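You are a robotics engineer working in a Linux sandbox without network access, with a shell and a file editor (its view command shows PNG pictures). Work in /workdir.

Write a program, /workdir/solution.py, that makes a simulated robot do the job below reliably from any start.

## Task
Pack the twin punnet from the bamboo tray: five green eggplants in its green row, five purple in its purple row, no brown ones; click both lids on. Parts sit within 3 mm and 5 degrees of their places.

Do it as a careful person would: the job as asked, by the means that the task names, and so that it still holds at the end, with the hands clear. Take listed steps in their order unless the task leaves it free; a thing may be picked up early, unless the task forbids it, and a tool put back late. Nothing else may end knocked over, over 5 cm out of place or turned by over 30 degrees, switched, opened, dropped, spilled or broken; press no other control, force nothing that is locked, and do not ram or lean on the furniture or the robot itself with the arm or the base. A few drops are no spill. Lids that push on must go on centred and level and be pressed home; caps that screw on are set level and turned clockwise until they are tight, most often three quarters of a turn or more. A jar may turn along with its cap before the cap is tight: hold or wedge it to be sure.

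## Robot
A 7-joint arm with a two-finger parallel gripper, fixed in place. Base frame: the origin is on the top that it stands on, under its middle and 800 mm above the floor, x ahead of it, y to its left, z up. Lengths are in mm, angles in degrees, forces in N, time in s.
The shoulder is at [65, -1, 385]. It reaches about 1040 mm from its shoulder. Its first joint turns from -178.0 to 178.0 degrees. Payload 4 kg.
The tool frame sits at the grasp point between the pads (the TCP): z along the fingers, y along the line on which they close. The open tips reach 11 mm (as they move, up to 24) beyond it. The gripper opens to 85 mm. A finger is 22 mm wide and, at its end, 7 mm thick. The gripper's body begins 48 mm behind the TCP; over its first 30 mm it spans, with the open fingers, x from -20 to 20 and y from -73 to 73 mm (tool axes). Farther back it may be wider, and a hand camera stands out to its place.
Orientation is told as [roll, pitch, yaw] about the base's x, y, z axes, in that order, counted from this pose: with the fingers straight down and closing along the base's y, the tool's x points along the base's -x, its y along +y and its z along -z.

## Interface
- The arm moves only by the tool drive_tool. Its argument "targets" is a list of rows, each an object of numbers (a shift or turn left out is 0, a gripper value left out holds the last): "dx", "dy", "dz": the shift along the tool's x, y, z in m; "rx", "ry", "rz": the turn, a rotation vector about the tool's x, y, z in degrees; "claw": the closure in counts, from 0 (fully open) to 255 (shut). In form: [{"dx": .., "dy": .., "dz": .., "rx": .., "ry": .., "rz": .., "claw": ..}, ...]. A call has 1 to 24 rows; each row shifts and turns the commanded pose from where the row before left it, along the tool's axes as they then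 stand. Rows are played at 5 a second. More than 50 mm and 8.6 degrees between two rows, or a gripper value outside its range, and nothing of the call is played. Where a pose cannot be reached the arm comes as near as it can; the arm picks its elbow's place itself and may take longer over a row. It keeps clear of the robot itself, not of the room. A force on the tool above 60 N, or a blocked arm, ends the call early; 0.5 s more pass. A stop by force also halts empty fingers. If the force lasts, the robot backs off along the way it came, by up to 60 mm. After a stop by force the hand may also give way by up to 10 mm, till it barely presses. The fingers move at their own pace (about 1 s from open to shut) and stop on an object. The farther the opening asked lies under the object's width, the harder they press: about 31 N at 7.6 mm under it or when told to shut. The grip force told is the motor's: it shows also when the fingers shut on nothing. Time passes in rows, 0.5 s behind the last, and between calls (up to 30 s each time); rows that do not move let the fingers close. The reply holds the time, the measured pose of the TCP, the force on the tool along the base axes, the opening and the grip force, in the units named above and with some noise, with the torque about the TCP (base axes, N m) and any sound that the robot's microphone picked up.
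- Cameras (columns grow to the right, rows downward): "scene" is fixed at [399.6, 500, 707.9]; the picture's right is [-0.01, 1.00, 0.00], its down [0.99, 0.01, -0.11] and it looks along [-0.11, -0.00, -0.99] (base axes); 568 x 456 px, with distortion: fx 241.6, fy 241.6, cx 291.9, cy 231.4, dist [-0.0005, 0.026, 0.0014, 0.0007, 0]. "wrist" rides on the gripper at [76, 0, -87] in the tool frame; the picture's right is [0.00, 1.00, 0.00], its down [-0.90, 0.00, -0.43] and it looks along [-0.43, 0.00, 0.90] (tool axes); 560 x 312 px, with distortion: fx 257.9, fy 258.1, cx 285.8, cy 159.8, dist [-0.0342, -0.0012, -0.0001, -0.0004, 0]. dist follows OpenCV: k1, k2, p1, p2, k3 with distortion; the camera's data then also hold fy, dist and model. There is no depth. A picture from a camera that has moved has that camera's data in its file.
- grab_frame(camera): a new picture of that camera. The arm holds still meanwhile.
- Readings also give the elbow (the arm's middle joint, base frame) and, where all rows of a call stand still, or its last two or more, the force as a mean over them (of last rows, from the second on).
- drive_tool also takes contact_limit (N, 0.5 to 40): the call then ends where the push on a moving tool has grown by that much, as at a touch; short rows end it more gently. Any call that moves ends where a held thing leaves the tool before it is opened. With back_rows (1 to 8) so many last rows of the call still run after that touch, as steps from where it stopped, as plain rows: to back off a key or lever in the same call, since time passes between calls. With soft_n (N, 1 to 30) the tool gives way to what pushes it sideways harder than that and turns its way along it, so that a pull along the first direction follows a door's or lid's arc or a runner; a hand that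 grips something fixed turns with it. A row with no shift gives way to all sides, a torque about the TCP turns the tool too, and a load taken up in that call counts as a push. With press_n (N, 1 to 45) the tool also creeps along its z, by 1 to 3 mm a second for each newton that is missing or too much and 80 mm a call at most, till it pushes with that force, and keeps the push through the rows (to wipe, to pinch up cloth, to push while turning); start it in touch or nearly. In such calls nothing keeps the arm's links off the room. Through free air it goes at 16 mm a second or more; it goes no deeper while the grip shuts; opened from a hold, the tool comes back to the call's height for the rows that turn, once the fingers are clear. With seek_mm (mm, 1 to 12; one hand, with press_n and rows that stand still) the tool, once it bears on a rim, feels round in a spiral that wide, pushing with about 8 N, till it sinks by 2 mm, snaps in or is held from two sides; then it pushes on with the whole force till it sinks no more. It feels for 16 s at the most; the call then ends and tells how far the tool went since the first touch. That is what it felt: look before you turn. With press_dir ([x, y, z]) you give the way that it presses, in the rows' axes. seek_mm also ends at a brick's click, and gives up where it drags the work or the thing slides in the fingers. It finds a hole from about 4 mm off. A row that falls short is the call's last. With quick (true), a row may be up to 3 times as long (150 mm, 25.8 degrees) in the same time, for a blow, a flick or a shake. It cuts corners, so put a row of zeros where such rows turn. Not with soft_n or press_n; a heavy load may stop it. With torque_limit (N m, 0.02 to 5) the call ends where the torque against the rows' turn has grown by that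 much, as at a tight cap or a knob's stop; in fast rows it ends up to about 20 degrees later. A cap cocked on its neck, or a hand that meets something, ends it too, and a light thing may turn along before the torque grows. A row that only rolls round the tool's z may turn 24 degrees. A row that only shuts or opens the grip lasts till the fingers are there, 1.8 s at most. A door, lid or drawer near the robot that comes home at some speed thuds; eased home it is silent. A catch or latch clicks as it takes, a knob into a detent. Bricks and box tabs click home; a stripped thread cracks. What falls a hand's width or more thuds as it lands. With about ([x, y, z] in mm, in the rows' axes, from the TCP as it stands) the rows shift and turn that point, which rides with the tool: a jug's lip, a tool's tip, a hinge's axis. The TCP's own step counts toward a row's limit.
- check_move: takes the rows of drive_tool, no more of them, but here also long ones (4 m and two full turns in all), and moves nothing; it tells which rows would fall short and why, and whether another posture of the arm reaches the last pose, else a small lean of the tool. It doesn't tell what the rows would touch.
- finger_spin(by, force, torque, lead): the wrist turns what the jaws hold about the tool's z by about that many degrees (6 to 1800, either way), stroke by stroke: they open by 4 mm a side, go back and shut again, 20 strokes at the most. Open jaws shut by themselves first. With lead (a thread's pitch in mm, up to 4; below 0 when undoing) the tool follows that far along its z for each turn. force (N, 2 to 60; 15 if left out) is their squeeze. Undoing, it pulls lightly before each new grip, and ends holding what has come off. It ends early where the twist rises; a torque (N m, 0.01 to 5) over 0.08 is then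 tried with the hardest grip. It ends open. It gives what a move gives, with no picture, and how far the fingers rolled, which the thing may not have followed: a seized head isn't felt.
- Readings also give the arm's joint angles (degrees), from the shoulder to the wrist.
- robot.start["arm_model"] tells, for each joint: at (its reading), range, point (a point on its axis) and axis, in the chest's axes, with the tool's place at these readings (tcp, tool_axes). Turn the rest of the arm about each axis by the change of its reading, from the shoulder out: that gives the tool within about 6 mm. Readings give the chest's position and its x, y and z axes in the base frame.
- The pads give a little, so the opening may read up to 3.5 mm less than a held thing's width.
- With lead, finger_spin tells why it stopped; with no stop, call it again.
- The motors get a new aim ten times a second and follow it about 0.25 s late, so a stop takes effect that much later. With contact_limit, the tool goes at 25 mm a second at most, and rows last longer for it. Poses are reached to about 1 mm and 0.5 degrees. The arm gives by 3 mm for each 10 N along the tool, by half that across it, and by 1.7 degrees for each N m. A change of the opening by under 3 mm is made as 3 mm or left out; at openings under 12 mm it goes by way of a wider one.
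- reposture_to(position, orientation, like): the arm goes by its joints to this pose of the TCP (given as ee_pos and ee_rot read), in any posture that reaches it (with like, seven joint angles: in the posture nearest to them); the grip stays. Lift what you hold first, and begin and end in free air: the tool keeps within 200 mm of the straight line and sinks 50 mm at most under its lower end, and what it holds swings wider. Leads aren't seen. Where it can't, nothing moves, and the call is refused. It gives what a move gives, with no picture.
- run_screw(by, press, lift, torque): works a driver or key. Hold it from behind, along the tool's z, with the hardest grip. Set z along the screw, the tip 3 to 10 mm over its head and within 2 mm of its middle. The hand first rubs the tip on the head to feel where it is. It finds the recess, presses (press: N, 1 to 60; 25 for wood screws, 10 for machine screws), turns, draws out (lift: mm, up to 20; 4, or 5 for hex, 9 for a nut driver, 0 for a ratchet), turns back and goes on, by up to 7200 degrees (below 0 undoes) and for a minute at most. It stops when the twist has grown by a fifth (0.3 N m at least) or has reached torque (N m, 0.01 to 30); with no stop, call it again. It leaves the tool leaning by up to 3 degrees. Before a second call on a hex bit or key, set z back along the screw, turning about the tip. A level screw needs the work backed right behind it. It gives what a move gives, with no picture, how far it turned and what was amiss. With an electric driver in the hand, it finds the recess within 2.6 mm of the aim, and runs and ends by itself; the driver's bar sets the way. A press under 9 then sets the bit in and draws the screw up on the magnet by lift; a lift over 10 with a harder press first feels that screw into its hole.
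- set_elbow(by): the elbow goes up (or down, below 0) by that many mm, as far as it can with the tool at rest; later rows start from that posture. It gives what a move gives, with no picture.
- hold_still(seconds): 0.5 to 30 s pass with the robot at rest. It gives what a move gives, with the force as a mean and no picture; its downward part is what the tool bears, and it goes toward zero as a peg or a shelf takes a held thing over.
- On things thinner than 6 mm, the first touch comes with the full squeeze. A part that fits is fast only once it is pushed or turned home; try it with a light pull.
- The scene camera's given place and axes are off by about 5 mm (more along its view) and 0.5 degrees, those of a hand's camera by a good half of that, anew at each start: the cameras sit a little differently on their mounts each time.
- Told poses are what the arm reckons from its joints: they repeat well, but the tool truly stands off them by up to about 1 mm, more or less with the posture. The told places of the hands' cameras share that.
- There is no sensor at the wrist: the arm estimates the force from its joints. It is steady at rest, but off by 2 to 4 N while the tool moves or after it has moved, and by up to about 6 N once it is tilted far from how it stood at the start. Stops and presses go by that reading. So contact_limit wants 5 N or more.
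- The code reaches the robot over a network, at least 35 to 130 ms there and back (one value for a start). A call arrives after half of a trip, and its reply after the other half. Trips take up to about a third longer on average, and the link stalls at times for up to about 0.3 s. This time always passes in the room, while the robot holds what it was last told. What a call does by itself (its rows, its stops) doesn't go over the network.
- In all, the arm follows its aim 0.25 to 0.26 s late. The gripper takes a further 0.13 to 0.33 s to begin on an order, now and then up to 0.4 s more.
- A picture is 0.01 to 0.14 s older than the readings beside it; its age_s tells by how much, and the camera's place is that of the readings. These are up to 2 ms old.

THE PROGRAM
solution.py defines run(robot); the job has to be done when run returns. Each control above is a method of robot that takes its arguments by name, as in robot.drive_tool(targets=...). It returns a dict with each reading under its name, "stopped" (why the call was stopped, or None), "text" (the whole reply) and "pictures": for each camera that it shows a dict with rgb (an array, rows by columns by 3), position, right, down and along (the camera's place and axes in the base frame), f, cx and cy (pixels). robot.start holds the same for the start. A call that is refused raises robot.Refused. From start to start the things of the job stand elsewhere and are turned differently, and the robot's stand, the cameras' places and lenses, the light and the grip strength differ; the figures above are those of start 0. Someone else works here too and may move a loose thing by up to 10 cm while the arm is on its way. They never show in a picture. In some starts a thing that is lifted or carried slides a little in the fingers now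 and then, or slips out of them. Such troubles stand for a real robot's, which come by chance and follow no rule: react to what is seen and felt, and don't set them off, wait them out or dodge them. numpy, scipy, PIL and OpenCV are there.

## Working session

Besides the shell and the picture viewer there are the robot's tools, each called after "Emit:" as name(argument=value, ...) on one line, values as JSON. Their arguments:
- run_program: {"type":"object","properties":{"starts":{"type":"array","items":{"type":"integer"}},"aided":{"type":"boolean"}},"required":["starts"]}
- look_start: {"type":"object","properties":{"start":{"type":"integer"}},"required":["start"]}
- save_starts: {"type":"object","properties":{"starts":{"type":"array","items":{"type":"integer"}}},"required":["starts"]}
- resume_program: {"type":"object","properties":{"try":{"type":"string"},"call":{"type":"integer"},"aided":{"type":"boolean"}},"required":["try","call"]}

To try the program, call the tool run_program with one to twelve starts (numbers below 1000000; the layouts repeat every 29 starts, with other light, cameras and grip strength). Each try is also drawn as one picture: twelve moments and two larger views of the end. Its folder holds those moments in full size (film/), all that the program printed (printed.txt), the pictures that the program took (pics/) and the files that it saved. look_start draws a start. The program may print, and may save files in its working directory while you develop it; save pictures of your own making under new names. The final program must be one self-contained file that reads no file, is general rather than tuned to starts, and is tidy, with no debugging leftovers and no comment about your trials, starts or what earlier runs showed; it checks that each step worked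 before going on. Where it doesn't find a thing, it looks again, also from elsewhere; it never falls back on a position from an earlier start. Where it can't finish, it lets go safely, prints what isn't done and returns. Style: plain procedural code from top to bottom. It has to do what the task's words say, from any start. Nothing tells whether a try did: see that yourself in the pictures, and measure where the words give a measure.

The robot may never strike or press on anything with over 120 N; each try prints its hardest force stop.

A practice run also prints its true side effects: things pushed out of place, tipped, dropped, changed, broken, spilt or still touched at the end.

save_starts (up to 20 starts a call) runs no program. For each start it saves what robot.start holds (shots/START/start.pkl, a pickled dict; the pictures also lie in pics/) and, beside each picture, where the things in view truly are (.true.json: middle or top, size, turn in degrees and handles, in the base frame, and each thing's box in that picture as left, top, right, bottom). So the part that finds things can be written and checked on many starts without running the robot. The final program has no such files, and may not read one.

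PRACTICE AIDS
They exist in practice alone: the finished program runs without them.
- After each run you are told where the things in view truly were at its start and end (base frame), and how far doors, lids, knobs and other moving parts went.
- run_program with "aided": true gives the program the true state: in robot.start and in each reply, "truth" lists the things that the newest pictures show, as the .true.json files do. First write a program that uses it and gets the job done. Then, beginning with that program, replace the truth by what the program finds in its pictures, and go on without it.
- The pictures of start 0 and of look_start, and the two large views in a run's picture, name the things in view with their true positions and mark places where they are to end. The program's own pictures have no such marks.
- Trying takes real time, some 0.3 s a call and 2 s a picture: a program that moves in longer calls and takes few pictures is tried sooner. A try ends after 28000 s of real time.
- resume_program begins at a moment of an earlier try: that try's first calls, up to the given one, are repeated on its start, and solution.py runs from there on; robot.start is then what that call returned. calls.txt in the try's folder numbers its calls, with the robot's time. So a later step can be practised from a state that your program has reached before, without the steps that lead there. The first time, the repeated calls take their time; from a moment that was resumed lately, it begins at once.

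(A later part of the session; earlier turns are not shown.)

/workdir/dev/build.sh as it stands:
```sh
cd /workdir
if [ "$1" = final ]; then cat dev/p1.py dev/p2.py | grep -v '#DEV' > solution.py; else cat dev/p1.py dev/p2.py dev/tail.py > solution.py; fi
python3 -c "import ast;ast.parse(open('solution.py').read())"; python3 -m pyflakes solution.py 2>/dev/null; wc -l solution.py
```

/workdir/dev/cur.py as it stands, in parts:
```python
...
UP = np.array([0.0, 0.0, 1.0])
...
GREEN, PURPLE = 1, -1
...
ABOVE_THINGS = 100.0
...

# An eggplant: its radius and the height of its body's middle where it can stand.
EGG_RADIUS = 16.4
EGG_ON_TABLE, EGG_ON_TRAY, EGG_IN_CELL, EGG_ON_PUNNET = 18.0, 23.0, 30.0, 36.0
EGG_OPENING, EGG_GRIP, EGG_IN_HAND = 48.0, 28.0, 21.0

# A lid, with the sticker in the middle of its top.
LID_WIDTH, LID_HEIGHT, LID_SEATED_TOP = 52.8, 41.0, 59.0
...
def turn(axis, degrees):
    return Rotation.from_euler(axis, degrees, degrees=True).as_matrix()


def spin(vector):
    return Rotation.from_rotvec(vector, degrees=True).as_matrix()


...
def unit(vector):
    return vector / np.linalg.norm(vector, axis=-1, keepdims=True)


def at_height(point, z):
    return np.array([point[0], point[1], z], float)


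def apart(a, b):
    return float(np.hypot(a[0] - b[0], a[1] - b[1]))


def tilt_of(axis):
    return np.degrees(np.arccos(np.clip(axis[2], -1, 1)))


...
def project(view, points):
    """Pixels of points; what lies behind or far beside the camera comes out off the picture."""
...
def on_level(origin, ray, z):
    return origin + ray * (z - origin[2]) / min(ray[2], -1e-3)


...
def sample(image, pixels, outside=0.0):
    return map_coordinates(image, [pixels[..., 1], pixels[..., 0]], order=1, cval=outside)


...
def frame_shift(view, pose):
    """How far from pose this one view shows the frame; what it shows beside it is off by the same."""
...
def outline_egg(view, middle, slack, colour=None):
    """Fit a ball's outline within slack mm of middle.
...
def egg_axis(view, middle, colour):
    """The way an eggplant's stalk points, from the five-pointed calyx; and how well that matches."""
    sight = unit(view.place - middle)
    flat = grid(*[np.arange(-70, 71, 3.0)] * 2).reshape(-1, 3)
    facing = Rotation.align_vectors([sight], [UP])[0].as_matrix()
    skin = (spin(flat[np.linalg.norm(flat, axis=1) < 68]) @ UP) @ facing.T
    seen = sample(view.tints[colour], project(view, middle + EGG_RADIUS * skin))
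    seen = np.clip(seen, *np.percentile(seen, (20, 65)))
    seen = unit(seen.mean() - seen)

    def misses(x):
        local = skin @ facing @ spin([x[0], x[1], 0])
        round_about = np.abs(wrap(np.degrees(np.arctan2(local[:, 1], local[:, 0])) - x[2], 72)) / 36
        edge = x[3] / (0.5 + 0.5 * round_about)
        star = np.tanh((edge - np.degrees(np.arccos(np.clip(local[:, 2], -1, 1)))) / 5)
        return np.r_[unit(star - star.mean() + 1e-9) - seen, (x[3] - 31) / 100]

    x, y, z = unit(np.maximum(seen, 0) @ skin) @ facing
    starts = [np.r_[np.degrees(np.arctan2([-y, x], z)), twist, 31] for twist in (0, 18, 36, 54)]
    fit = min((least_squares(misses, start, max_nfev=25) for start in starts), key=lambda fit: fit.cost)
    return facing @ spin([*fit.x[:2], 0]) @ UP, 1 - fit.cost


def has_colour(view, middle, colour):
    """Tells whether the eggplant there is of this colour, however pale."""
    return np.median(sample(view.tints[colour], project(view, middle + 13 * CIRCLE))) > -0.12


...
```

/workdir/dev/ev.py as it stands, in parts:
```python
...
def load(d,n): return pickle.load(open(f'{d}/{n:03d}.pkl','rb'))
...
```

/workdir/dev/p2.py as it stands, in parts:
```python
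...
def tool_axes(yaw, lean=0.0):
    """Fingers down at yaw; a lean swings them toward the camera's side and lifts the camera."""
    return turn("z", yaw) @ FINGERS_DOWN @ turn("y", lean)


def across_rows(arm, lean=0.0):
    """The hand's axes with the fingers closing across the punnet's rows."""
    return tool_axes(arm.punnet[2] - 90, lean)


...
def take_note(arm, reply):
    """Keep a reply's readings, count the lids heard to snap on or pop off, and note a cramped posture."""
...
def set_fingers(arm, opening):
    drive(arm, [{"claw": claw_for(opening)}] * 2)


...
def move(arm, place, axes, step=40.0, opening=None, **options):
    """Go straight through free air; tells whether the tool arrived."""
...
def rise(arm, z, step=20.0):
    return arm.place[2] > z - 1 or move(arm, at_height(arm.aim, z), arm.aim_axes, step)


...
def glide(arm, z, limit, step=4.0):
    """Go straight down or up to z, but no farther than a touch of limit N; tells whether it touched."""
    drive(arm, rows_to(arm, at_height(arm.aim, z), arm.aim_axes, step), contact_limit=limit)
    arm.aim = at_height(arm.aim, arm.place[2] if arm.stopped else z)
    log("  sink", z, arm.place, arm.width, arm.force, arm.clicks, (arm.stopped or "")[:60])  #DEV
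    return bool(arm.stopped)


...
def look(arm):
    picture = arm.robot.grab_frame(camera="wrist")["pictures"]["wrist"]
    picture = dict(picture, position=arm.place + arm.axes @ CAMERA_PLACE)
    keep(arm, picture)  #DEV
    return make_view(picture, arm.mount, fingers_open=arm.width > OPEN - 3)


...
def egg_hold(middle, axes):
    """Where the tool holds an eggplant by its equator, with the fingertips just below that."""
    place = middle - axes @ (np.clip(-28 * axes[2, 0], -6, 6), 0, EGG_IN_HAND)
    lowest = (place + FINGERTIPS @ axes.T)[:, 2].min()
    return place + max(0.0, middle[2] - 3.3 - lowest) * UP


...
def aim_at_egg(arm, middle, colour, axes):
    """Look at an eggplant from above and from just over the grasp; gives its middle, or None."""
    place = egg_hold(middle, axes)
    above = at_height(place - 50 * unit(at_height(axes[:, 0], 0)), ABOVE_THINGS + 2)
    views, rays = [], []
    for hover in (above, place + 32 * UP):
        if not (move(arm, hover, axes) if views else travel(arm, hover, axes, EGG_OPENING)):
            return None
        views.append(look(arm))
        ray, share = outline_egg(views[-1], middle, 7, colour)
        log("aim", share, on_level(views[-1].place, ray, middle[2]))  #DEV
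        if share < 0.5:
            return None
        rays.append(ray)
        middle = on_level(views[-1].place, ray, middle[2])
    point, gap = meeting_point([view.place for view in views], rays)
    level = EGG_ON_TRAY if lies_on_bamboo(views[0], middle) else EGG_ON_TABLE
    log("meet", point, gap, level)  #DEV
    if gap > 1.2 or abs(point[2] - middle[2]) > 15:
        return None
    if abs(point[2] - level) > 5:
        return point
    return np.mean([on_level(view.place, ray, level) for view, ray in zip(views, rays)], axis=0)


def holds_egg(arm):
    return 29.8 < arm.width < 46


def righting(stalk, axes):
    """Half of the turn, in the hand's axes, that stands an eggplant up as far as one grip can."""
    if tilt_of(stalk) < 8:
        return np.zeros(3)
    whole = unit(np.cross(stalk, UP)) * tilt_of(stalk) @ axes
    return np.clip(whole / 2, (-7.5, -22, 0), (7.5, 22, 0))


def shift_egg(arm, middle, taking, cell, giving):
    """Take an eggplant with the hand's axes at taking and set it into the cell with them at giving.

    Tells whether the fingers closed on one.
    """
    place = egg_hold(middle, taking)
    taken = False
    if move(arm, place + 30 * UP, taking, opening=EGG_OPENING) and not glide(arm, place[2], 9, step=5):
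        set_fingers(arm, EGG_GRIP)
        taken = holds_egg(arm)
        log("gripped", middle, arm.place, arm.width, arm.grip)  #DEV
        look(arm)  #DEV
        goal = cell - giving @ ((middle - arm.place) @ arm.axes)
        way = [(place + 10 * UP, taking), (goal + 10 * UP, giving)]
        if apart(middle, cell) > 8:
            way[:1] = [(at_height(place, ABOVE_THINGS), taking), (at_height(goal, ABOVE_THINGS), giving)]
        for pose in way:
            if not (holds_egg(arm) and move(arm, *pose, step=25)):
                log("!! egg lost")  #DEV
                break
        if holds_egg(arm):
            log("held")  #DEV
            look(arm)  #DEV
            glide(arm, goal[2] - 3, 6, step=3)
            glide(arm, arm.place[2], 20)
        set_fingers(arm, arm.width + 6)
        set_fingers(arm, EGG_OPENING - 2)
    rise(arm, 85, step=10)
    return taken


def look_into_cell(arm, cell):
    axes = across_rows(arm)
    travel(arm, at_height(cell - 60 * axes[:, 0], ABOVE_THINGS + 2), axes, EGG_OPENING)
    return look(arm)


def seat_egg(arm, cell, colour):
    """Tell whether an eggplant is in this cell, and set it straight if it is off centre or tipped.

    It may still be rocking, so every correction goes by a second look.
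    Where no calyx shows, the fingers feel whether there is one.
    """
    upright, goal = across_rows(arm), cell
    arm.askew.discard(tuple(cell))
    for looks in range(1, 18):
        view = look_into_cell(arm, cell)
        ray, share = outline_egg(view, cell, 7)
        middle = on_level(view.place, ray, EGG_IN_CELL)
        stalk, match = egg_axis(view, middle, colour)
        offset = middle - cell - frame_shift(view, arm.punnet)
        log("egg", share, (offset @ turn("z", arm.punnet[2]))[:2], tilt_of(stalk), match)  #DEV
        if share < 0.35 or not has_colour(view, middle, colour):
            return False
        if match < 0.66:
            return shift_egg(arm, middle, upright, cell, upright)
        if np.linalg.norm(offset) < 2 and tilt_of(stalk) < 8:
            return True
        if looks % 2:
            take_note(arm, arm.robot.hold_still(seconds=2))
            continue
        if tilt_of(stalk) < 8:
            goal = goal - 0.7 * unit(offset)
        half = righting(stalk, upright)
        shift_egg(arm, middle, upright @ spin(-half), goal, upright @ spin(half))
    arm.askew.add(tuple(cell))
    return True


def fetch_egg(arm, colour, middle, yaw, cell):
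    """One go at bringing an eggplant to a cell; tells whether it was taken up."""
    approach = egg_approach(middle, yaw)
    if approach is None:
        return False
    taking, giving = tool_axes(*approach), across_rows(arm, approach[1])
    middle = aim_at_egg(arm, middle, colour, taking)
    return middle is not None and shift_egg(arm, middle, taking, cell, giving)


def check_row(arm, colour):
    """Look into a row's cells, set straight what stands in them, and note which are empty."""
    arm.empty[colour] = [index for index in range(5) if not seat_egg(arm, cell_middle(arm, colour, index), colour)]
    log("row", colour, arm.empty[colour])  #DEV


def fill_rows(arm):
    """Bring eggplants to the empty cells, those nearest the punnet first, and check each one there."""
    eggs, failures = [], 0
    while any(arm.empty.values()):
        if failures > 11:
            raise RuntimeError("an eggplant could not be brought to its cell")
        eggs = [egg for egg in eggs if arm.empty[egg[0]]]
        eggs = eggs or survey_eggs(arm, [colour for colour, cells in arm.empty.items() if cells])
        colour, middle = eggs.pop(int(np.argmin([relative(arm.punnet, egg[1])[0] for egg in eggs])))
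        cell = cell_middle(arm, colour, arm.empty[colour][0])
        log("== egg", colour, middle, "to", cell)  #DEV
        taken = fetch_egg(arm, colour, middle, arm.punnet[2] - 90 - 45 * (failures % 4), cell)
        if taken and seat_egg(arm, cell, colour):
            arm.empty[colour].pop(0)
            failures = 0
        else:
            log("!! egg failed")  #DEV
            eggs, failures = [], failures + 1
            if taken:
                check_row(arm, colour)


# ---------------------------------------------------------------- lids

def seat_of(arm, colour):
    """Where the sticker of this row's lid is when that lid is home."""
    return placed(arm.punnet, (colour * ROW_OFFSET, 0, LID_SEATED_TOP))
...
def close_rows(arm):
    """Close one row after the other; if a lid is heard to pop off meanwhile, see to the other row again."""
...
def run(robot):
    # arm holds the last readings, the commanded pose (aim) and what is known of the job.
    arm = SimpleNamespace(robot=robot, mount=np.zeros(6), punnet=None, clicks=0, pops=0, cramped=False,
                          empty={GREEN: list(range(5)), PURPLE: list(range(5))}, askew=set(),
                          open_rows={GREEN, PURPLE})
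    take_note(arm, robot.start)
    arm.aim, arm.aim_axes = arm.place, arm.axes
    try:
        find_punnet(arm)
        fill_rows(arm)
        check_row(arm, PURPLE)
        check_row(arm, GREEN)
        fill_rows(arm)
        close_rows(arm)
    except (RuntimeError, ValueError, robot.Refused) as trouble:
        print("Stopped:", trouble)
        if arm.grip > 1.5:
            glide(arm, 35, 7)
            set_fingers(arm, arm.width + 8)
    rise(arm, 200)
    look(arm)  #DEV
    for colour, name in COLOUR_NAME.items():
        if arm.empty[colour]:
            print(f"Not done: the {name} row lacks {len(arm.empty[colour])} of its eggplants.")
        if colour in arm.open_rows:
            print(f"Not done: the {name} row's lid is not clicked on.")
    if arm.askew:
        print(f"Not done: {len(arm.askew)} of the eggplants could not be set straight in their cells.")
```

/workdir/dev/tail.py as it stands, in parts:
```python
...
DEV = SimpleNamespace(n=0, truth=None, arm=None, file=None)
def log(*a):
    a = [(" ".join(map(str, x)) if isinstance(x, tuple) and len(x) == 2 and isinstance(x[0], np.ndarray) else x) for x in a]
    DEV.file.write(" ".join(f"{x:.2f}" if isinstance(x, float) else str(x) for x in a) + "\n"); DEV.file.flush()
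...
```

```bash
cd /workdir && python3 - <<'EOF'
s=open('dev/p1.py').read()
s=s.replace('''    """The way an eggplant's stalk points, from the five-pointed calyx; and how well that matches."""
''','''    """The way an eggplant's stalk points, from the five-pointed calyx; and how well that matches.

    On a green one, a patch that is paler than the rest is the end opposite the calyx.
    """
''')
s=s.replace('''    seen = sample(view.tints[colour], project(view, middle + EGG_RADIUS * skin))
''','''    pixels = project(view, middle + EGG_RADIUS * skin)
    seen = sample(view.tints[colour], pixels)
''')
s=s.replace('''    return facing @ spin([*fit.x[:2], 0]) @ UP, 1 - fit.cost
''','''    axis = facing @ spin([*fit.x[:2], 0]) @ UP
    light = sample(view.shades[1], pixels)[np.argsort(skin @ axis)]
    pale = colour == GREEN and np.median(light[-len(light) // 10:]) > np.median(light[:len(light) // 2])
    return -axis if pale else axis, 1 - fit.cost
''')
s=s.replace('''EGG_OPENING, EGG_GRIP, EGG_IN_HAND = 48.0, 28.0, 21.0
''','''EGG_OPENING, EGG_GRIP, EGG_IN_HAND = 48.0, 28.0, 21.0
TURN_IN_CELL = np.array([7.5, 26.0, 20.0])
''').replace("# An eggplant: its radius and the height of its body's middle where it can stand.","# An eggplant: its radius, the height of its body's middle where it can stand, and how the hand holds it.")
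open('dev/p1.py','w').write(s)

s=open('dev/p2.py').read()
s=s.replace('''        ray, share = outline_egg(views[-1], middle, 7, colour)
''','''        ray, share = outline_egg(views[-1], middle, 7, colour)
        if 0.25 < share < 0.6:
            ray, share = max((ray, share), outline_egg(views[-1], middle, 7), key=lambda fit: fit[1])
''')
old=s[s.index('def righting'):s.index('def look_into_cell')]
new='''def righting(stalk, axes):
    """Half of the turn, in the hand's axes, that stands an eggplant up as far as one grip can.

    The hand has little room to lean across a row, so a stalk that points across is also swung along it.
    """
    def left_over(half):
        after = spin(2 * half) @ (stalk @ axes)
        return np.r_[after + UP, after[1], half / 500]

    if tilt_of(stalk) < 8:
        return np.zeros(3)
    return least_squares(left_over, np.zeros(3), bounds=(-TURN_IN_CELL, TURN_IN_CELL)).x


def carry_egg(arm, place, axes, far):
    """Take the held eggplant to just over this pose; tells whether it got there unhindered."""
    way = [(arm.aim + 10 * UP, arm.aim_axes)]
    if far:
        way = [(at_height(arm.aim, ABOVE_THINGS), arm.aim_axes), (at_height(place, ABOVE_THINGS), axes)]
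    return (all(holds_egg(arm) and move(arm, *pose, step=25) for pose in way)
            and holds_egg(arm) and move(arm, place + 10 * UP, axes, step=25, contact_limit=15))


def shift_egg(arm, middle, taking, cell, giving):
    """Take an eggplant with the hand's axes at taking and set it into the cell with them at giving.

    If something is in the way, it is put back. Tells whether the fingers closed on one.
    """
    place, far = egg_hold(middle, taking), apart(middle, cell) > 12
    taken = False
    if move(arm, place + 30 * UP, taking, opening=EGG_OPENING) and not glide(arm, place[2], 9, step=5):
        set_fingers(arm, EGG_GRIP)
        taken = holds_egg(arm)
        arm.shifts += 1
        log("gripped", middle, arm.place, arm.width, arm.grip)  #DEV
        look(arm)  #DEV
        goal = cell - giving @ ((middle - arm.place) @ arm.axes)
        if not carry_egg(arm, goal, giving, far):
            log("!! egg lost" if not holds_egg(arm) else "!! blocked") if taken else 0  #DEV
            goal = place
            carry_egg(arm, goal, taking, far)
        if holds_egg(arm):
            log("held")  #DEV
            look(arm)  #DEV
            glide(arm, goal[2] - 3, 6, step=3)
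            glide(arm, arm.place[2], 20)
        set_fingers(arm, arm.width + 6)
        set_fingers(arm, EGG_OPENING - 2)
    rise(arm, 85, step=10)
    return taken


'''
s=s.replace(old,new)
old=s[s.index('def seat_egg'):s.index('def fetch_egg')]
new='''def seat_egg(arm, cell, colour):
    """Tell whether an eggplant is in this cell, and set it straight if it is off centre or tipped.

    Where no calyx shows clearly, the fingers feel whether there is one, and then roll it till it shows.
    It may still be rocking, so every correction goes by a second look.
    """
    upright, goal = across_rows(arm), cell
    arm.askew.discard(tuple(cell))
    for looks in range(1, 22):
        view = look_into_cell(arm, cell)
        ray, share = outline_egg(view, cell, 7)
        middle = on_level(view.place, ray, EGG_IN_CELL)
        stalk, match = egg_axis(view, middle, colour)
        offset = middle - cell - frame_shift(view, arm.punnet)
        log("egg", share, (offset @ turn("z", arm.punnet[2]))[:2], tilt_of(stalk), match)  #DEV
        if share < 0.35 or not has_colour(view, middle, colour):
            return False
        if match < 0.66 and tilt_of(stalk) < 90:
            stalk = upright[:, 0]
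        if np.linalg.norm(offset) < 2 and tilt_of(stalk) < 8:
            return True
        if looks == 1 and match < 0.75:
            if not shift_egg(arm, middle, upright, cell, upright):
                return False
        elif looks % 2:
            take_note(arm, arm.robot.hold_still(seconds=2))
        else:
            if tilt_of(stalk) < 8:
                goal = goal - 0.7 * unit(offset)
            half = righting(stalk, upright)
            shift_egg(arm, middle, upright @ spin(-half), goal, upright @ spin(half))
    arm.askew.add(tuple(cell))
    return True


'''
s=s.replace(old,new)
s=s.replace('''

# ---------------------------------------------------------------- lids
''','''

def pack_rows(arm):
    """Fill the rows, then go over them again till nothing needs touching."""
    fill_rows(arm)
    for _ in range(3):
        shifts = arm.shifts
        check_row(arm, PURPLE)
        check_row(arm, GREEN)
        fill_rows(arm)
        if arm.shifts == shifts or arm.askew:
            return


# ---------------------------------------------------------------- lids
''')
s=s.replace('''        fill_rows(arm)
        check_row(arm, PURPLE)
        check_row(arm, GREEN)
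        fill_rows(arm)
        close_rows(arm)''','''        pack_rows(arm)
        close_rows(arm)''')
s=s.replace("askew=set(),\n","askew=set(), shifts=0,\n")
open('dev/p2.py','w').write(s)
t=open('dev/tail.py').read()
t=t.replace("askew=set(),","askew=set(), shifts=0,")
open('dev/tail.py','w').write(t)
EOF
sh dev/build.sh final; cp solution.py dev/cur.py; sh dev/build.sh; cd dev; python3 - <<'EOF'
from ev import *
import cur
d='/workdir/runs/035_start177'
for n in (406,411,412,416,417):
    v=view(load(d,n));m=np.array([501.5,402.5,23])
    o=[outline_egg(v,m,7,c) for c in (1,None)];print(n,[(on_level(v.place,r,17),round(s,2)) for r,s in o])
U=cur.tool_axes(-90)
for t,az in ((13,0),(13,90),(52,0),(52,90),(90,0),(90,45),(131,0),(131,90),(170,10)):
    s=turn('z',az)@turn('y',t)@UP;o=[]
    for k in range(4):
        h=cur.righting(s,U);s=U@spin(2*h)@U.T@s;o.append(f'{h} {tilt_of(s):.0f}')
        if tilt_of(s)<8: break
    print(t,az,' | '.join(o))
EOF
```

```text
1149 solution.py
1238 solution.py
406 [(array([500.9, 401.9,  17. ]), np.float64(0.42)), (array([501.9, 402.3,  17. ]), np.float64(0.78))]
411 [(array([500.1, 400.9,  17. ]), np.float64(0.56)), (array([501.1, 402. ,  17. ]), np.float64(0.78))]
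412 [(array([500.4, 401.8,  17. ]), np.float64(0.47)), (array([501.5, 402.4,  17. ]), np.float64(0.82))]
416 [(array([499.5, 401.3,  17. ]), np.float64(0.57)), (array([501.3, 402.4,  17. ]), np.float64(0.78))]
417 [(array([501.9, 402.9,  17. ]), np.float64(0.4)), (array([501.6, 402.6,  17. ]), np.float64(0.89))]
13 0 [-6.5 -0.  -0. ] 0
13 90 [-0.   6.5 -0. ] 0
52 0 [-7.5  0.  -0. ] 37 | [-7.5  0.  -0. ] 22 | [-7.5  0.  -0. ] 7
52 90 [-0.  25.9 -0. ] 0
90 0 [-7.5 -0.   0. ] 75 | [-7.5  0.  -0. ] 60 | [-7.5 -0.   0. ] 45 | [-7.5 -0.   0. ] 30
90 45 [ -7.5  26.  -20. ] 38 | [-2.1 18.7 -0. ] 0
131 0 [-7.5  0.   0. ] 116 | [-7.5  0.   0. ] 101 | [-7.5  0.  -0. ] 86 | [-7.5  0.  -0. ] 71
131 90 [ 0. 26.  0.] 79 | [-0. 26. -0.] 27 | [-0.  13.5  0. ] 0
170 10 [ -7.5  26.  -20. ] 119 | [-7.5 26.   1.1] 66 | [-7.5 26.   6.7] 13 | [-1.   6.3 -0. ] 0
```

```bash
cd /workdir && python3 - <<'EOF'
s=open('dev/p2.py').read()
a=s.index('    def left_over(half):');b=s.index('def carry_egg')
s=s[:a]+'''    if tilt_of(stalk) < 8:
        return np.zeros(3)
    halves = np.stack(np.meshgrid(*[np.linspace(-1, 1, 31)] * 3), -1).reshape(-1, 3) * TURN_IN_CELL
    after = spin(2 * halves) @ (stalk @ axes)
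    return halves[np.linalg.norm(np.c_[after + UP, after[:, 1], halves / 500], axis=1).argmin()]


'''+s[b:]
open('dev/p2.py','w').write(s)
EOF
sh dev/build.sh final; cp solution.py dev/cur.py; sh dev/build.sh; cd dev; python3 - <<'EOF'
from ev import *
import cur
U=cur.tool_axes(-90)
for t,az in ((13,0),(13,90),(25,0),(35,0),(52,0),(90,0),(131,0),(170,10)):
    s=turn('z',az)@turn('y',t)@UP;o=[]
    for k in range(4):
        h=cur.righting(s,U);s=U@spin(2*h)@U.T@s;o.append(f'{h} {tilt_of(s):.0f}')
        if tilt_of(s)<8: break
    print(t,az,' | '.join(o))
EOF
```

```text
1147 solution.py
1236 solution.py
13 0 [-6.5  0.   0. ] 0
13 90 [0.  6.9 0. ] 1
25 0 [-7.5 -3.5 20. ] 9 | [-4.  -1.7 -5.3] 1
35 0 [-7.5 -3.5 20. ] 19 | [-7.5 -5.2 -1.3] 1
52 0 [-7.5 -6.9 20. ] 34 | [ -7.5 -12.1  20. ] 7
90 0 [ -7.5 -26.   20. ] 61 | [ -7.5 -24.3  20. ] 20 | [-7.5 -6.9 10.7] 0
131 0 [ -7.5 -26.   20. ] 92 | [ -7.5 -26.   13.3] 38 | [ -0.5 -19.1   1.3] 0
170 10 [ -7.5  26.  -20. ] 119 | [-7.5 26.   1.3] 66 | [-7.5 26.   6.7] 13 | [-1.   6.9 -1.3] 1
```

Emit:
run_program(starts=[177,178,179,180], aided=true)

```text
start 177: the program ran to its end; ended at 1283 s after 1093 calls; force stops 0; side effects: none; picture: runs/036_start177/film.png
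truly, at the start (base frame, mm): trimmed eggplant middle [528.0, 597.0, 24.0], turned 19.0 degrees; trimmed eggplant middle [494.0, 554.0, 24.0], turned 159.0 degrees; trimmed eggplant middle [461.0, 508.0, 24.0], turned -15.0 degrees; trimmed eggplant middle [542.0, 519.0, 24.0], turned 54.0 degrees; trimmed eggplant middle [507.0, 473.0, 24.0], turned 46.0 degrees; trimmed eggplant middle [627.0, 528.0, 24.0], turned -96.0 degrees; trimmed eggplant middle [590.0, 483.0, 24.0], turned -42.0 degrees; trimmed eggplant middle [554.0, 433.0, 24.0], turned 131.0 degrees; trimmed eggplant middle [634.0, 448.0, 24.0], turned -156.0 degrees; trimmed eggplant middle [600.0, 402.0, 24.0], turned -130.0 degrees; punnet lid middle [380.0, 237.0, 21.0], turned -130.0 degrees; punnet lid middle [242.0, 231.0, 21.0], turned -137.0 degrees; twin punnet middle [414.0, 368.0, 18.0], turned -135.0 degrees
truly, at the end (base frame, mm): trimmed eggplant middle [377.0, 451.0, 31.0], turned 103.0 degrees; trimmed eggplant middle [363.0, 377.0, 31.0], turned 75.0 degrees; trimmed eggplant middle [497.0, 330.0, 31.0], turned 131.0 degrees; trimmed eggplant middle [392.0, 347.0, 31.0], turned 85.0 degrees; trimmed eggplant middle [466.0, 361.0, 31.0], turned 46.0 degrees; trimmed eggplant middle [333.0, 405.0, 31.0], turned -3.0 degrees; trimmed eggplant middle [436.0, 390.0, 31.0], turned 51.0 degrees; trimmed eggplant middle [453.0, 287.0, 31.0], turned 142.0 degrees; trimmed eggplant middle [406.0, 421.0, 31.0], turned -60.0 degrees; trimmed eggplant middle [423.0, 318.0, 31.0], turned -129.0 degrees; punnet lid middle [436.0, 390.0, 39.0], turned -135.0 degrees; punnet lid middle [392.0, 347.0, 39.0], turned -135.0 degrees; twin punnet middle [414.0, 369.0, 18.0], turned -135.0 degrees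; bamboo tray middle [566.0, 499.0, 8.0], turned -127.0 degrees; spoiled eggplant middle [578.0, 565.0, 24.0], turned 152.0 degrees; spoiled eggplant middle [670.0, 493.0, 24.0], turned -179.0 degrees

start 178: the program ran to its end; ended at 1122 s after 909 calls; force stops 0; side effects: none; picture: runs/036_start178/film.png
truly, at the start (base frame, mm): trimmed eggplant middle [504.0, 547.0, 24.0], turned 10.0 degrees; trimmed eggplant middle [464.0, 510.0, 24.0], turned 150.0 degrees; trimmed eggplant middle [424.0, 469.0, 24.0], turned -25.0 degrees; trimmed eggplant middle [506.0, 468.0, 24.0], turned 44.0 degrees; trimmed eggplant middle [464.0, 428.0, 24.0], turned 36.0 degrees; trimmed eggplant middle [591.0, 462.0, 24.0], turned -105.0 degrees; trimmed eggplant middle [547.0, 424.0, 24.0], turned -52.0 degrees; trimmed eggplant middle [503.0, 381.0, 24.0], turned 122.0 degrees; trimmed eggplant middle [584.0, 382.0, 24.0], turned -165.0 degrees; trimmed eggplant middle [544.0, 343.0, 24.0], turned -139.0 degrees; punnet lid middle [273.0, 255.0, 21.0], turned -131.0 degrees; punnet lid middle [219.0, 152.0, 21.0], turned -133.0 degrees; twin punnet middle [379.0, 332.0, 18.0], turned -135.0 degrees; bamboo tray middle [526.0, 444.0, 8.0], turned -136.0 degrees; spoiled eggplant middle [627.0, 420.0, 24.0], turned 172.0 degrees; scale needle middle [608.0, -85.0, 94.0], turned to -0.0 degrees (shut -60.0, open 410.0)
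truly, at the end (base frame, mm): trimmed eggplant middle [342.0, 414.0, 31.0], turned 11.0 degrees; trimmed eggplant middle [358.0, 312.0, 31.0], turned 150.0 degrees; trimmed eggplant middle [431.0, 324.0, 31.0], turned 72.0 degrees; trimmed eggplant middle [326.0, 341.0, 31.0], turned 38.0 degrees; trimmed eggplant middle [461.0, 294.0, 31.0], turned 35.0 degrees; trimmed eggplant middle [297.0, 372.0, 31.0], turned -105.0 degrees; trimmed eggplant middle [371.0, 386.0, 31.0], turned -52.0 degrees; trimmed eggplant middle [416.0, 250.0, 31.0], turned -115.0 degrees; trimmed eggplant middle [402.0, 355.0, 31.0], turned -165.0 degrees; trimmed eggplant middle [386.0, 282.0, 31.0], turned -144.0 degrees; punnet lid middle [401.0, 355.0, 39.0], turned -135.0 degrees; punnet lid middle [357.0, 311.0, 39.0], turned -135.0 degrees; twin punnet middle [379.0, 333.0, 18.0], turned -135.0 degrees; bamboo tray middle [526.0, 444.0, 8.0], turned -136.0 degrees; spoiled eggplant middle [549.0, 507.0, 24.0], turned 143.0 degrees; spoiled eggplant middle [627.0, 420.0, 24.0], turned 172.0 degrees
truly, parts that move: scale needle turns from -60 (shut) to 410 (open) degrees: -0 at the start, -0 to -0 on the way, -0 at the end

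start 179: the program ran to its end; ended at 857 s after 722 calls; force stops 0; side effects: none; picture: runs/036_start179/film.png
truly, at the start (base frame, mm): trimmed eggplant middle [534.0, 536.0, 24.0], turned 5.0 degrees; trimmed eggplant middle [491.0, 502.0, 24.0], turned 145.0 degrees; trimmed eggplant middle [447.0, 466.0, 24.0], turned -30.0 degrees; trimmed eggplant middle [528.0, 457.0, 24.0], turned 39.0 degrees; trimmed eggplant middle [483.0, 421.0, 24.0], turned 31.0 degrees; trimmed eggplant middle [613.0, 443.0, 24.0], turned -110.0 degrees; trimmed eggplant middle [566.0, 410.0, 24.0], turned -57.0 degrees; trimmed eggplant middle [519.0, 370.0, 24.0], turned 117.0 degrees; trimmed eggplant middle [599.0, 364.0, 24.0], turned -170.0 degrees; trimmed eggplant middle [555.0, 329.0, 24.0], turned -144.0 degrees; punnet lid middle [291.0, 235.0, 21.0], turned -137.0 degrees; punnet lid middle [204.0, 180.0, 21.0], turned -131.0 degrees; scale needle middle [608.0, -85.0, 94.0], turned to -0.0 degrees (shut -60.0, open 410.0); scale bowl middle [658.0, -134.0, 212.0], turned -135.0 degrees; twin punnet middle [379.0, 332.0, 18.0], turned -135.0 degrees; dial scale cradle middle [658.0, -134.0, 185.0], slid to -0.0 (shut -2.0, open 16.0)
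truly, at the end (base frame, mm): trimmed eggplant middle [341.0, 415.0, 31.0], turned 5.0 degrees; trimmed eggplant middle [328.0, 341.0, 31.0], turned 145.0 degrees; trimmed eggplant middle [430.0, 326.0, 31.0], turned 93.0 degrees; trimmed eggplant middle [357.0, 312.0, 31.0], turned 39.0 degrees; trimmed eggplant middle [462.0, 296.0, 31.0], turned 30.0 degrees; trimmed eggplant middle [297.0, 371.0, 31.0], turned -110.0 degrees; trimmed eggplant middle [371.0, 385.0, 31.0], turned -11.0 degrees; trimmed eggplant middle [388.0, 282.0, 31.0], turned 116.0 degrees; trimmed eggplant middle [401.0, 356.0, 31.0], turned -170.0 degrees; trimmed eggplant middle [417.0, 250.0, 31.0], turned 29.0 degrees; punnet lid middle [401.0, 355.0, 39.0], turned -135.0 degrees; punnet lid middle [357.0, 311.0, 39.0], turned -135.0 degrees; twin punnet middle [379.0, 333.0, 18.0], turned -135.0 degrees; bamboo tray middle [546.0, 431.0, 8.0], turned -141.0 degrees; spoiled eggplant middle [575.0, 492.0, 24.0], turned 138.0 degrees; spoiled eggplant middle [646.0, 399.0, 24.0], turned 167.0 degrees
truly, parts that move: scale needle turns from -60 (shut) to 410 (open) degrees: -0 at the start, -0 to -0 on the way, -0 at the end; dial scale cradle slides from -2 (shut) to 16 (open) mm: -0 at the start, -0 to -0 on the way, -0 at the end

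start 180: the program ran to its end; ended at 815 s after 705 calls; force stops 0; side effects: none; picture: runs/036_start180/film.png
truly, at the start (base frame, mm): trimmed eggplant middle [503.0, 592.0, 24.0], turned 7.0 degrees; trimmed eggplant middle [461.0, 556.0, 24.0], turned 147.0 degrees; trimmed eggplant middle [418.0, 518.0, 24.0], turned -27.0 degrees; trimmed eggplant middle [500.0, 512.0, 24.0], turned 42.0 degrees; trimmed eggplant middle [456.0, 474.0, 24.0], turned 34.0 degrees; trimmed eggplant middle [585.0, 503.0, 24.0], turned -108.0 degrees; trimmed eggplant middle [540.0, 467.0, 24.0], turned -54.0 degrees; trimmed eggplant middle [494.0, 425.0, 24.0], turned 119.0 degrees; trimmed eggplant middle [575.0, 423.0, 24.0], turned -168.0 degrees; trimmed eggplant middle [533.0, 385.0, 24.0], turned -142.0 degrees; punnet lid middle [293.0, 235.0, 21.0], turned -134.0 degrees; punnet lid middle [245.0, 107.0, 21.0], turned -139.0 degrees; scale bowl middle [658.0, -134.0, 212.0], turned -135.0 degrees; dial scale cradle middle [658.0, -134.0, 185.0], slid to -0.0 (shut -2.0, open 16.0); scale needle middle [608.0, -85.0, 94.0], turned to -0.0 degrees (shut -60.0, open 410.0); zero screw middle [600.0, -192.0, 110.0], turned to 0.0 degrees (shut -150.0, open 150.0)
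truly, at the end (base frame, mm): trimmed eggplant middle [342.0, 414.0, 31.0], turned 89.0 degrees; trimmed eggplant middle [327.0, 340.0, 31.0], turned 147.0 degrees; trimmed eggplant middle [431.0, 324.0, 30.0], turned 19.0 degrees; trimmed eggplant middle [358.0, 310.0, 31.0], turned 42.0 degrees; trimmed eggplant middle [461.0, 294.0, 31.0], turned 33.0 degrees; trimmed eggplant middle [298.0, 369.0, 31.0], turned -17.0 degrees; trimmed eggplant middle [372.0, 384.0, 31.0], turned -55.0 degrees; trimmed eggplant middle [387.0, 281.0, 31.0], turned -92.0 degrees; trimmed eggplant middle [401.0, 354.0, 31.0], turned -167.0 degrees; trimmed eggplant middle [418.0, 251.0, 31.0], turned -112.0 degrees; punnet lid middle [401.0, 355.0, 39.0], turned -135.0 degrees; punnet lid middle [357.0, 311.0, 39.0], turned -135.0 degrees; twin punnet middle [379.0, 333.0, 18.0], turned -135.0 degrees; bamboo tray middle [519.0, 488.0, 8.0], turned -139.0 degrees; spoiled eggplant middle [620.0, 459.0, 24.0], turned 169.0 degrees; spoiled eggplant middle [545.0, 549.0, 24.0], turned 140.0 degrees
truly, parts that move: dial scale cradle slides from -2 (shut) to 16 (open) mm: -0 at the start, -0 to -0 on the way, -0 at the end; scale needle turns from -60 (shut) to 410 (open) degrees: -0 at the start, -0 to -0 on the way, -0 at the end; zero screw turns from -150 (shut) to 150 (open) degrees: 0 at the start, 0 to 0 on the way, 0 at the end
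```

```bash
cd /workdir; cat dev/build.sh; cat dev/tail.py; python3 dev/sum.py 036 | tail -80
```

```text
cd /workdir
if [ "$1" = final ]; then cat dev/p1.py dev/p2.py | grep -v '#DEV' > solution.py; else cat dev/p1.py dev/p2.py dev/tail.py > solution.py; fi
python3 -c "import ast;ast.parse(open('solution.py').read())"; python3 -m pyflakes solution.py 2>/dev/null; wc -l solution.py


import pickle
np.set_printoptions(suppress=True, precision=1, linewidth=200)
DEV = SimpleNamespace(n=0, truth=None, arm=None, file=None)
def log(*a):
    a = [(" ".join(map(str, x)) if isinstance(x, tuple) and len(x) == 2 and isinstance(x[0], np.ndarray) else x) for x in a]
    DEV.file.write(" ".join(f"{x:.2f}" if isinstance(x, float) else str(x) for x in a) + "\n"); DEV.file.flush()
def keep(arm, picture):
    DEV.arm = arm
    pickle.dump(dict(picture=picture, ee=(arm.place, arm.axes), width=arm.width, mount=arm.mount, punnet=arm.punnet, truth=DEV.truth), open(f"{DEV.n:03d}.pkl", "wb"))
    near = ""
    if DEV.truth is not None and arm.punnet is not None and arm.place[2] < 140:
        T = DEV.truth["things"] if isinstance(DEV.truth, dict) else DEV.truth
        near = [(t["name"][-3:], t["centre"], t["yaw"], t["tilt"]) for t in T if t["name"] != "twin punnet" and apart(t["centre"], arm.place) < 20]
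    log("  pic", DEV.n, "call", DEV.calls, near); DEV.n += 1
FAULTS = dict(egg=3, lid=0)
RESUME = None
def inject(rows):
    """Development only: open the jaws for a moment in mid carry, to practise the recovery."""
    arm = DEV.arm
    if arm is None or arm.grip < 1.5 or len(rows) < 4 or arm.place[2] < 95: return rows
    if np.hypot(rows[0].get("dx", 0), rows[0].get("dy", 0)) < 0.008: return rows
    kind = "egg" if arm.width < 42 else "lid"
    DEV.seen[kind] += 1
    if DEV.seen[kind] not in DEV.plan[kind]: return rows
    i = int(DEV.rng.integers(0, len(rows) - 2)) if kind == 'egg' else int(DEV.rng.integers(max(0, len(rows) - 5), len(rows) - 1))
    log("!! injected", kind, i, len(rows))
    rows = [dict(r) for r in rows]
    rows[i]["claw"] = claw_for(40 if kind == "egg" else 56)
    return rows + [{}, {}, {"claw": claw_for(EGG_GRIP if kind == "egg" else LID_GRIP)}]
class Spy:
    def __init__(s, r): s.r = r; s.start = r.start; s.Refused = r.Refused; DEV.calls = 0
    def __getattr__(s, name):
        def f(**k):
            DEV.calls += 1
            if name == "drive_tool": k["targets"] = inject(k["targets"])
            out = getattr(s.r, name)(**k)
            if name == "grab_frame": DEV.truth = out.get("truth")
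            for l in out.get("text", "").splitlines():
                if l.startswith("heard"): log("  ##", l)
            return out
        return f
real_run = run
def run(robot):
    DEV.file = open("log.txt", "w")
    DEV.rng = np.random.default_rng(0 if RESUME else int(np.asarray(robot.start["pictures"]["scene"]["rgb"], np.int64).sum()))
    DEV.seen = dict(egg=0, lid=0)
    DEV.plan = dict(egg=list(DEV.rng.choice(np.arange(1, 11), FAULTS["egg"], replace=False)), lid=list(DEV.rng.choice([1, 2], FAULTS["lid"], replace=False)))
    if RESUME:
        arm = SimpleNamespace(robot=Spy(robot), mount=np.array(RESUME[1]), punnet=np.array(RESUME[0]), clicks=0, pops=0, cramped=False, askew=set(), shifts=0, empty=RESUME[2], open_rows=set(RESUME[3]))
        take_note(arm, robot.start); arm.aim, arm.aim_axes = arm.place, arm.axes
        try: fill_rows(arm); close_rows(arm)
        except RuntimeError as e: print(e)
        rise(arm, 200); look(arm)
        return
    real_run(Spy(robot))
177 eggs 15 grips 55 !! 13 lids U U held 5 ['snap', 'snap'] left 0  L1/39/0 L0/39/0 E10 2.4 t3 
178 eggs 13 grips 47 !! 9 lids U (-90,20,0) U held 4 ['snap', 'snap'] left 0  L0/39/0 L0/39/0 E10 1.6 t3 
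179 eggs 12 grips 34 !! 8 lids U (-90,20,0) U held 4 ['snap', 'snap'] left 0  L0/39/0 L0/39/0 E10 1.5 t8 
180 eggs 12 grips 35 !! 8 lids U (-90,20,0) U held 4 ['snap', 'snap'] left 0  L0/39/0 L0/39/0 E10 2.4 t4 
```

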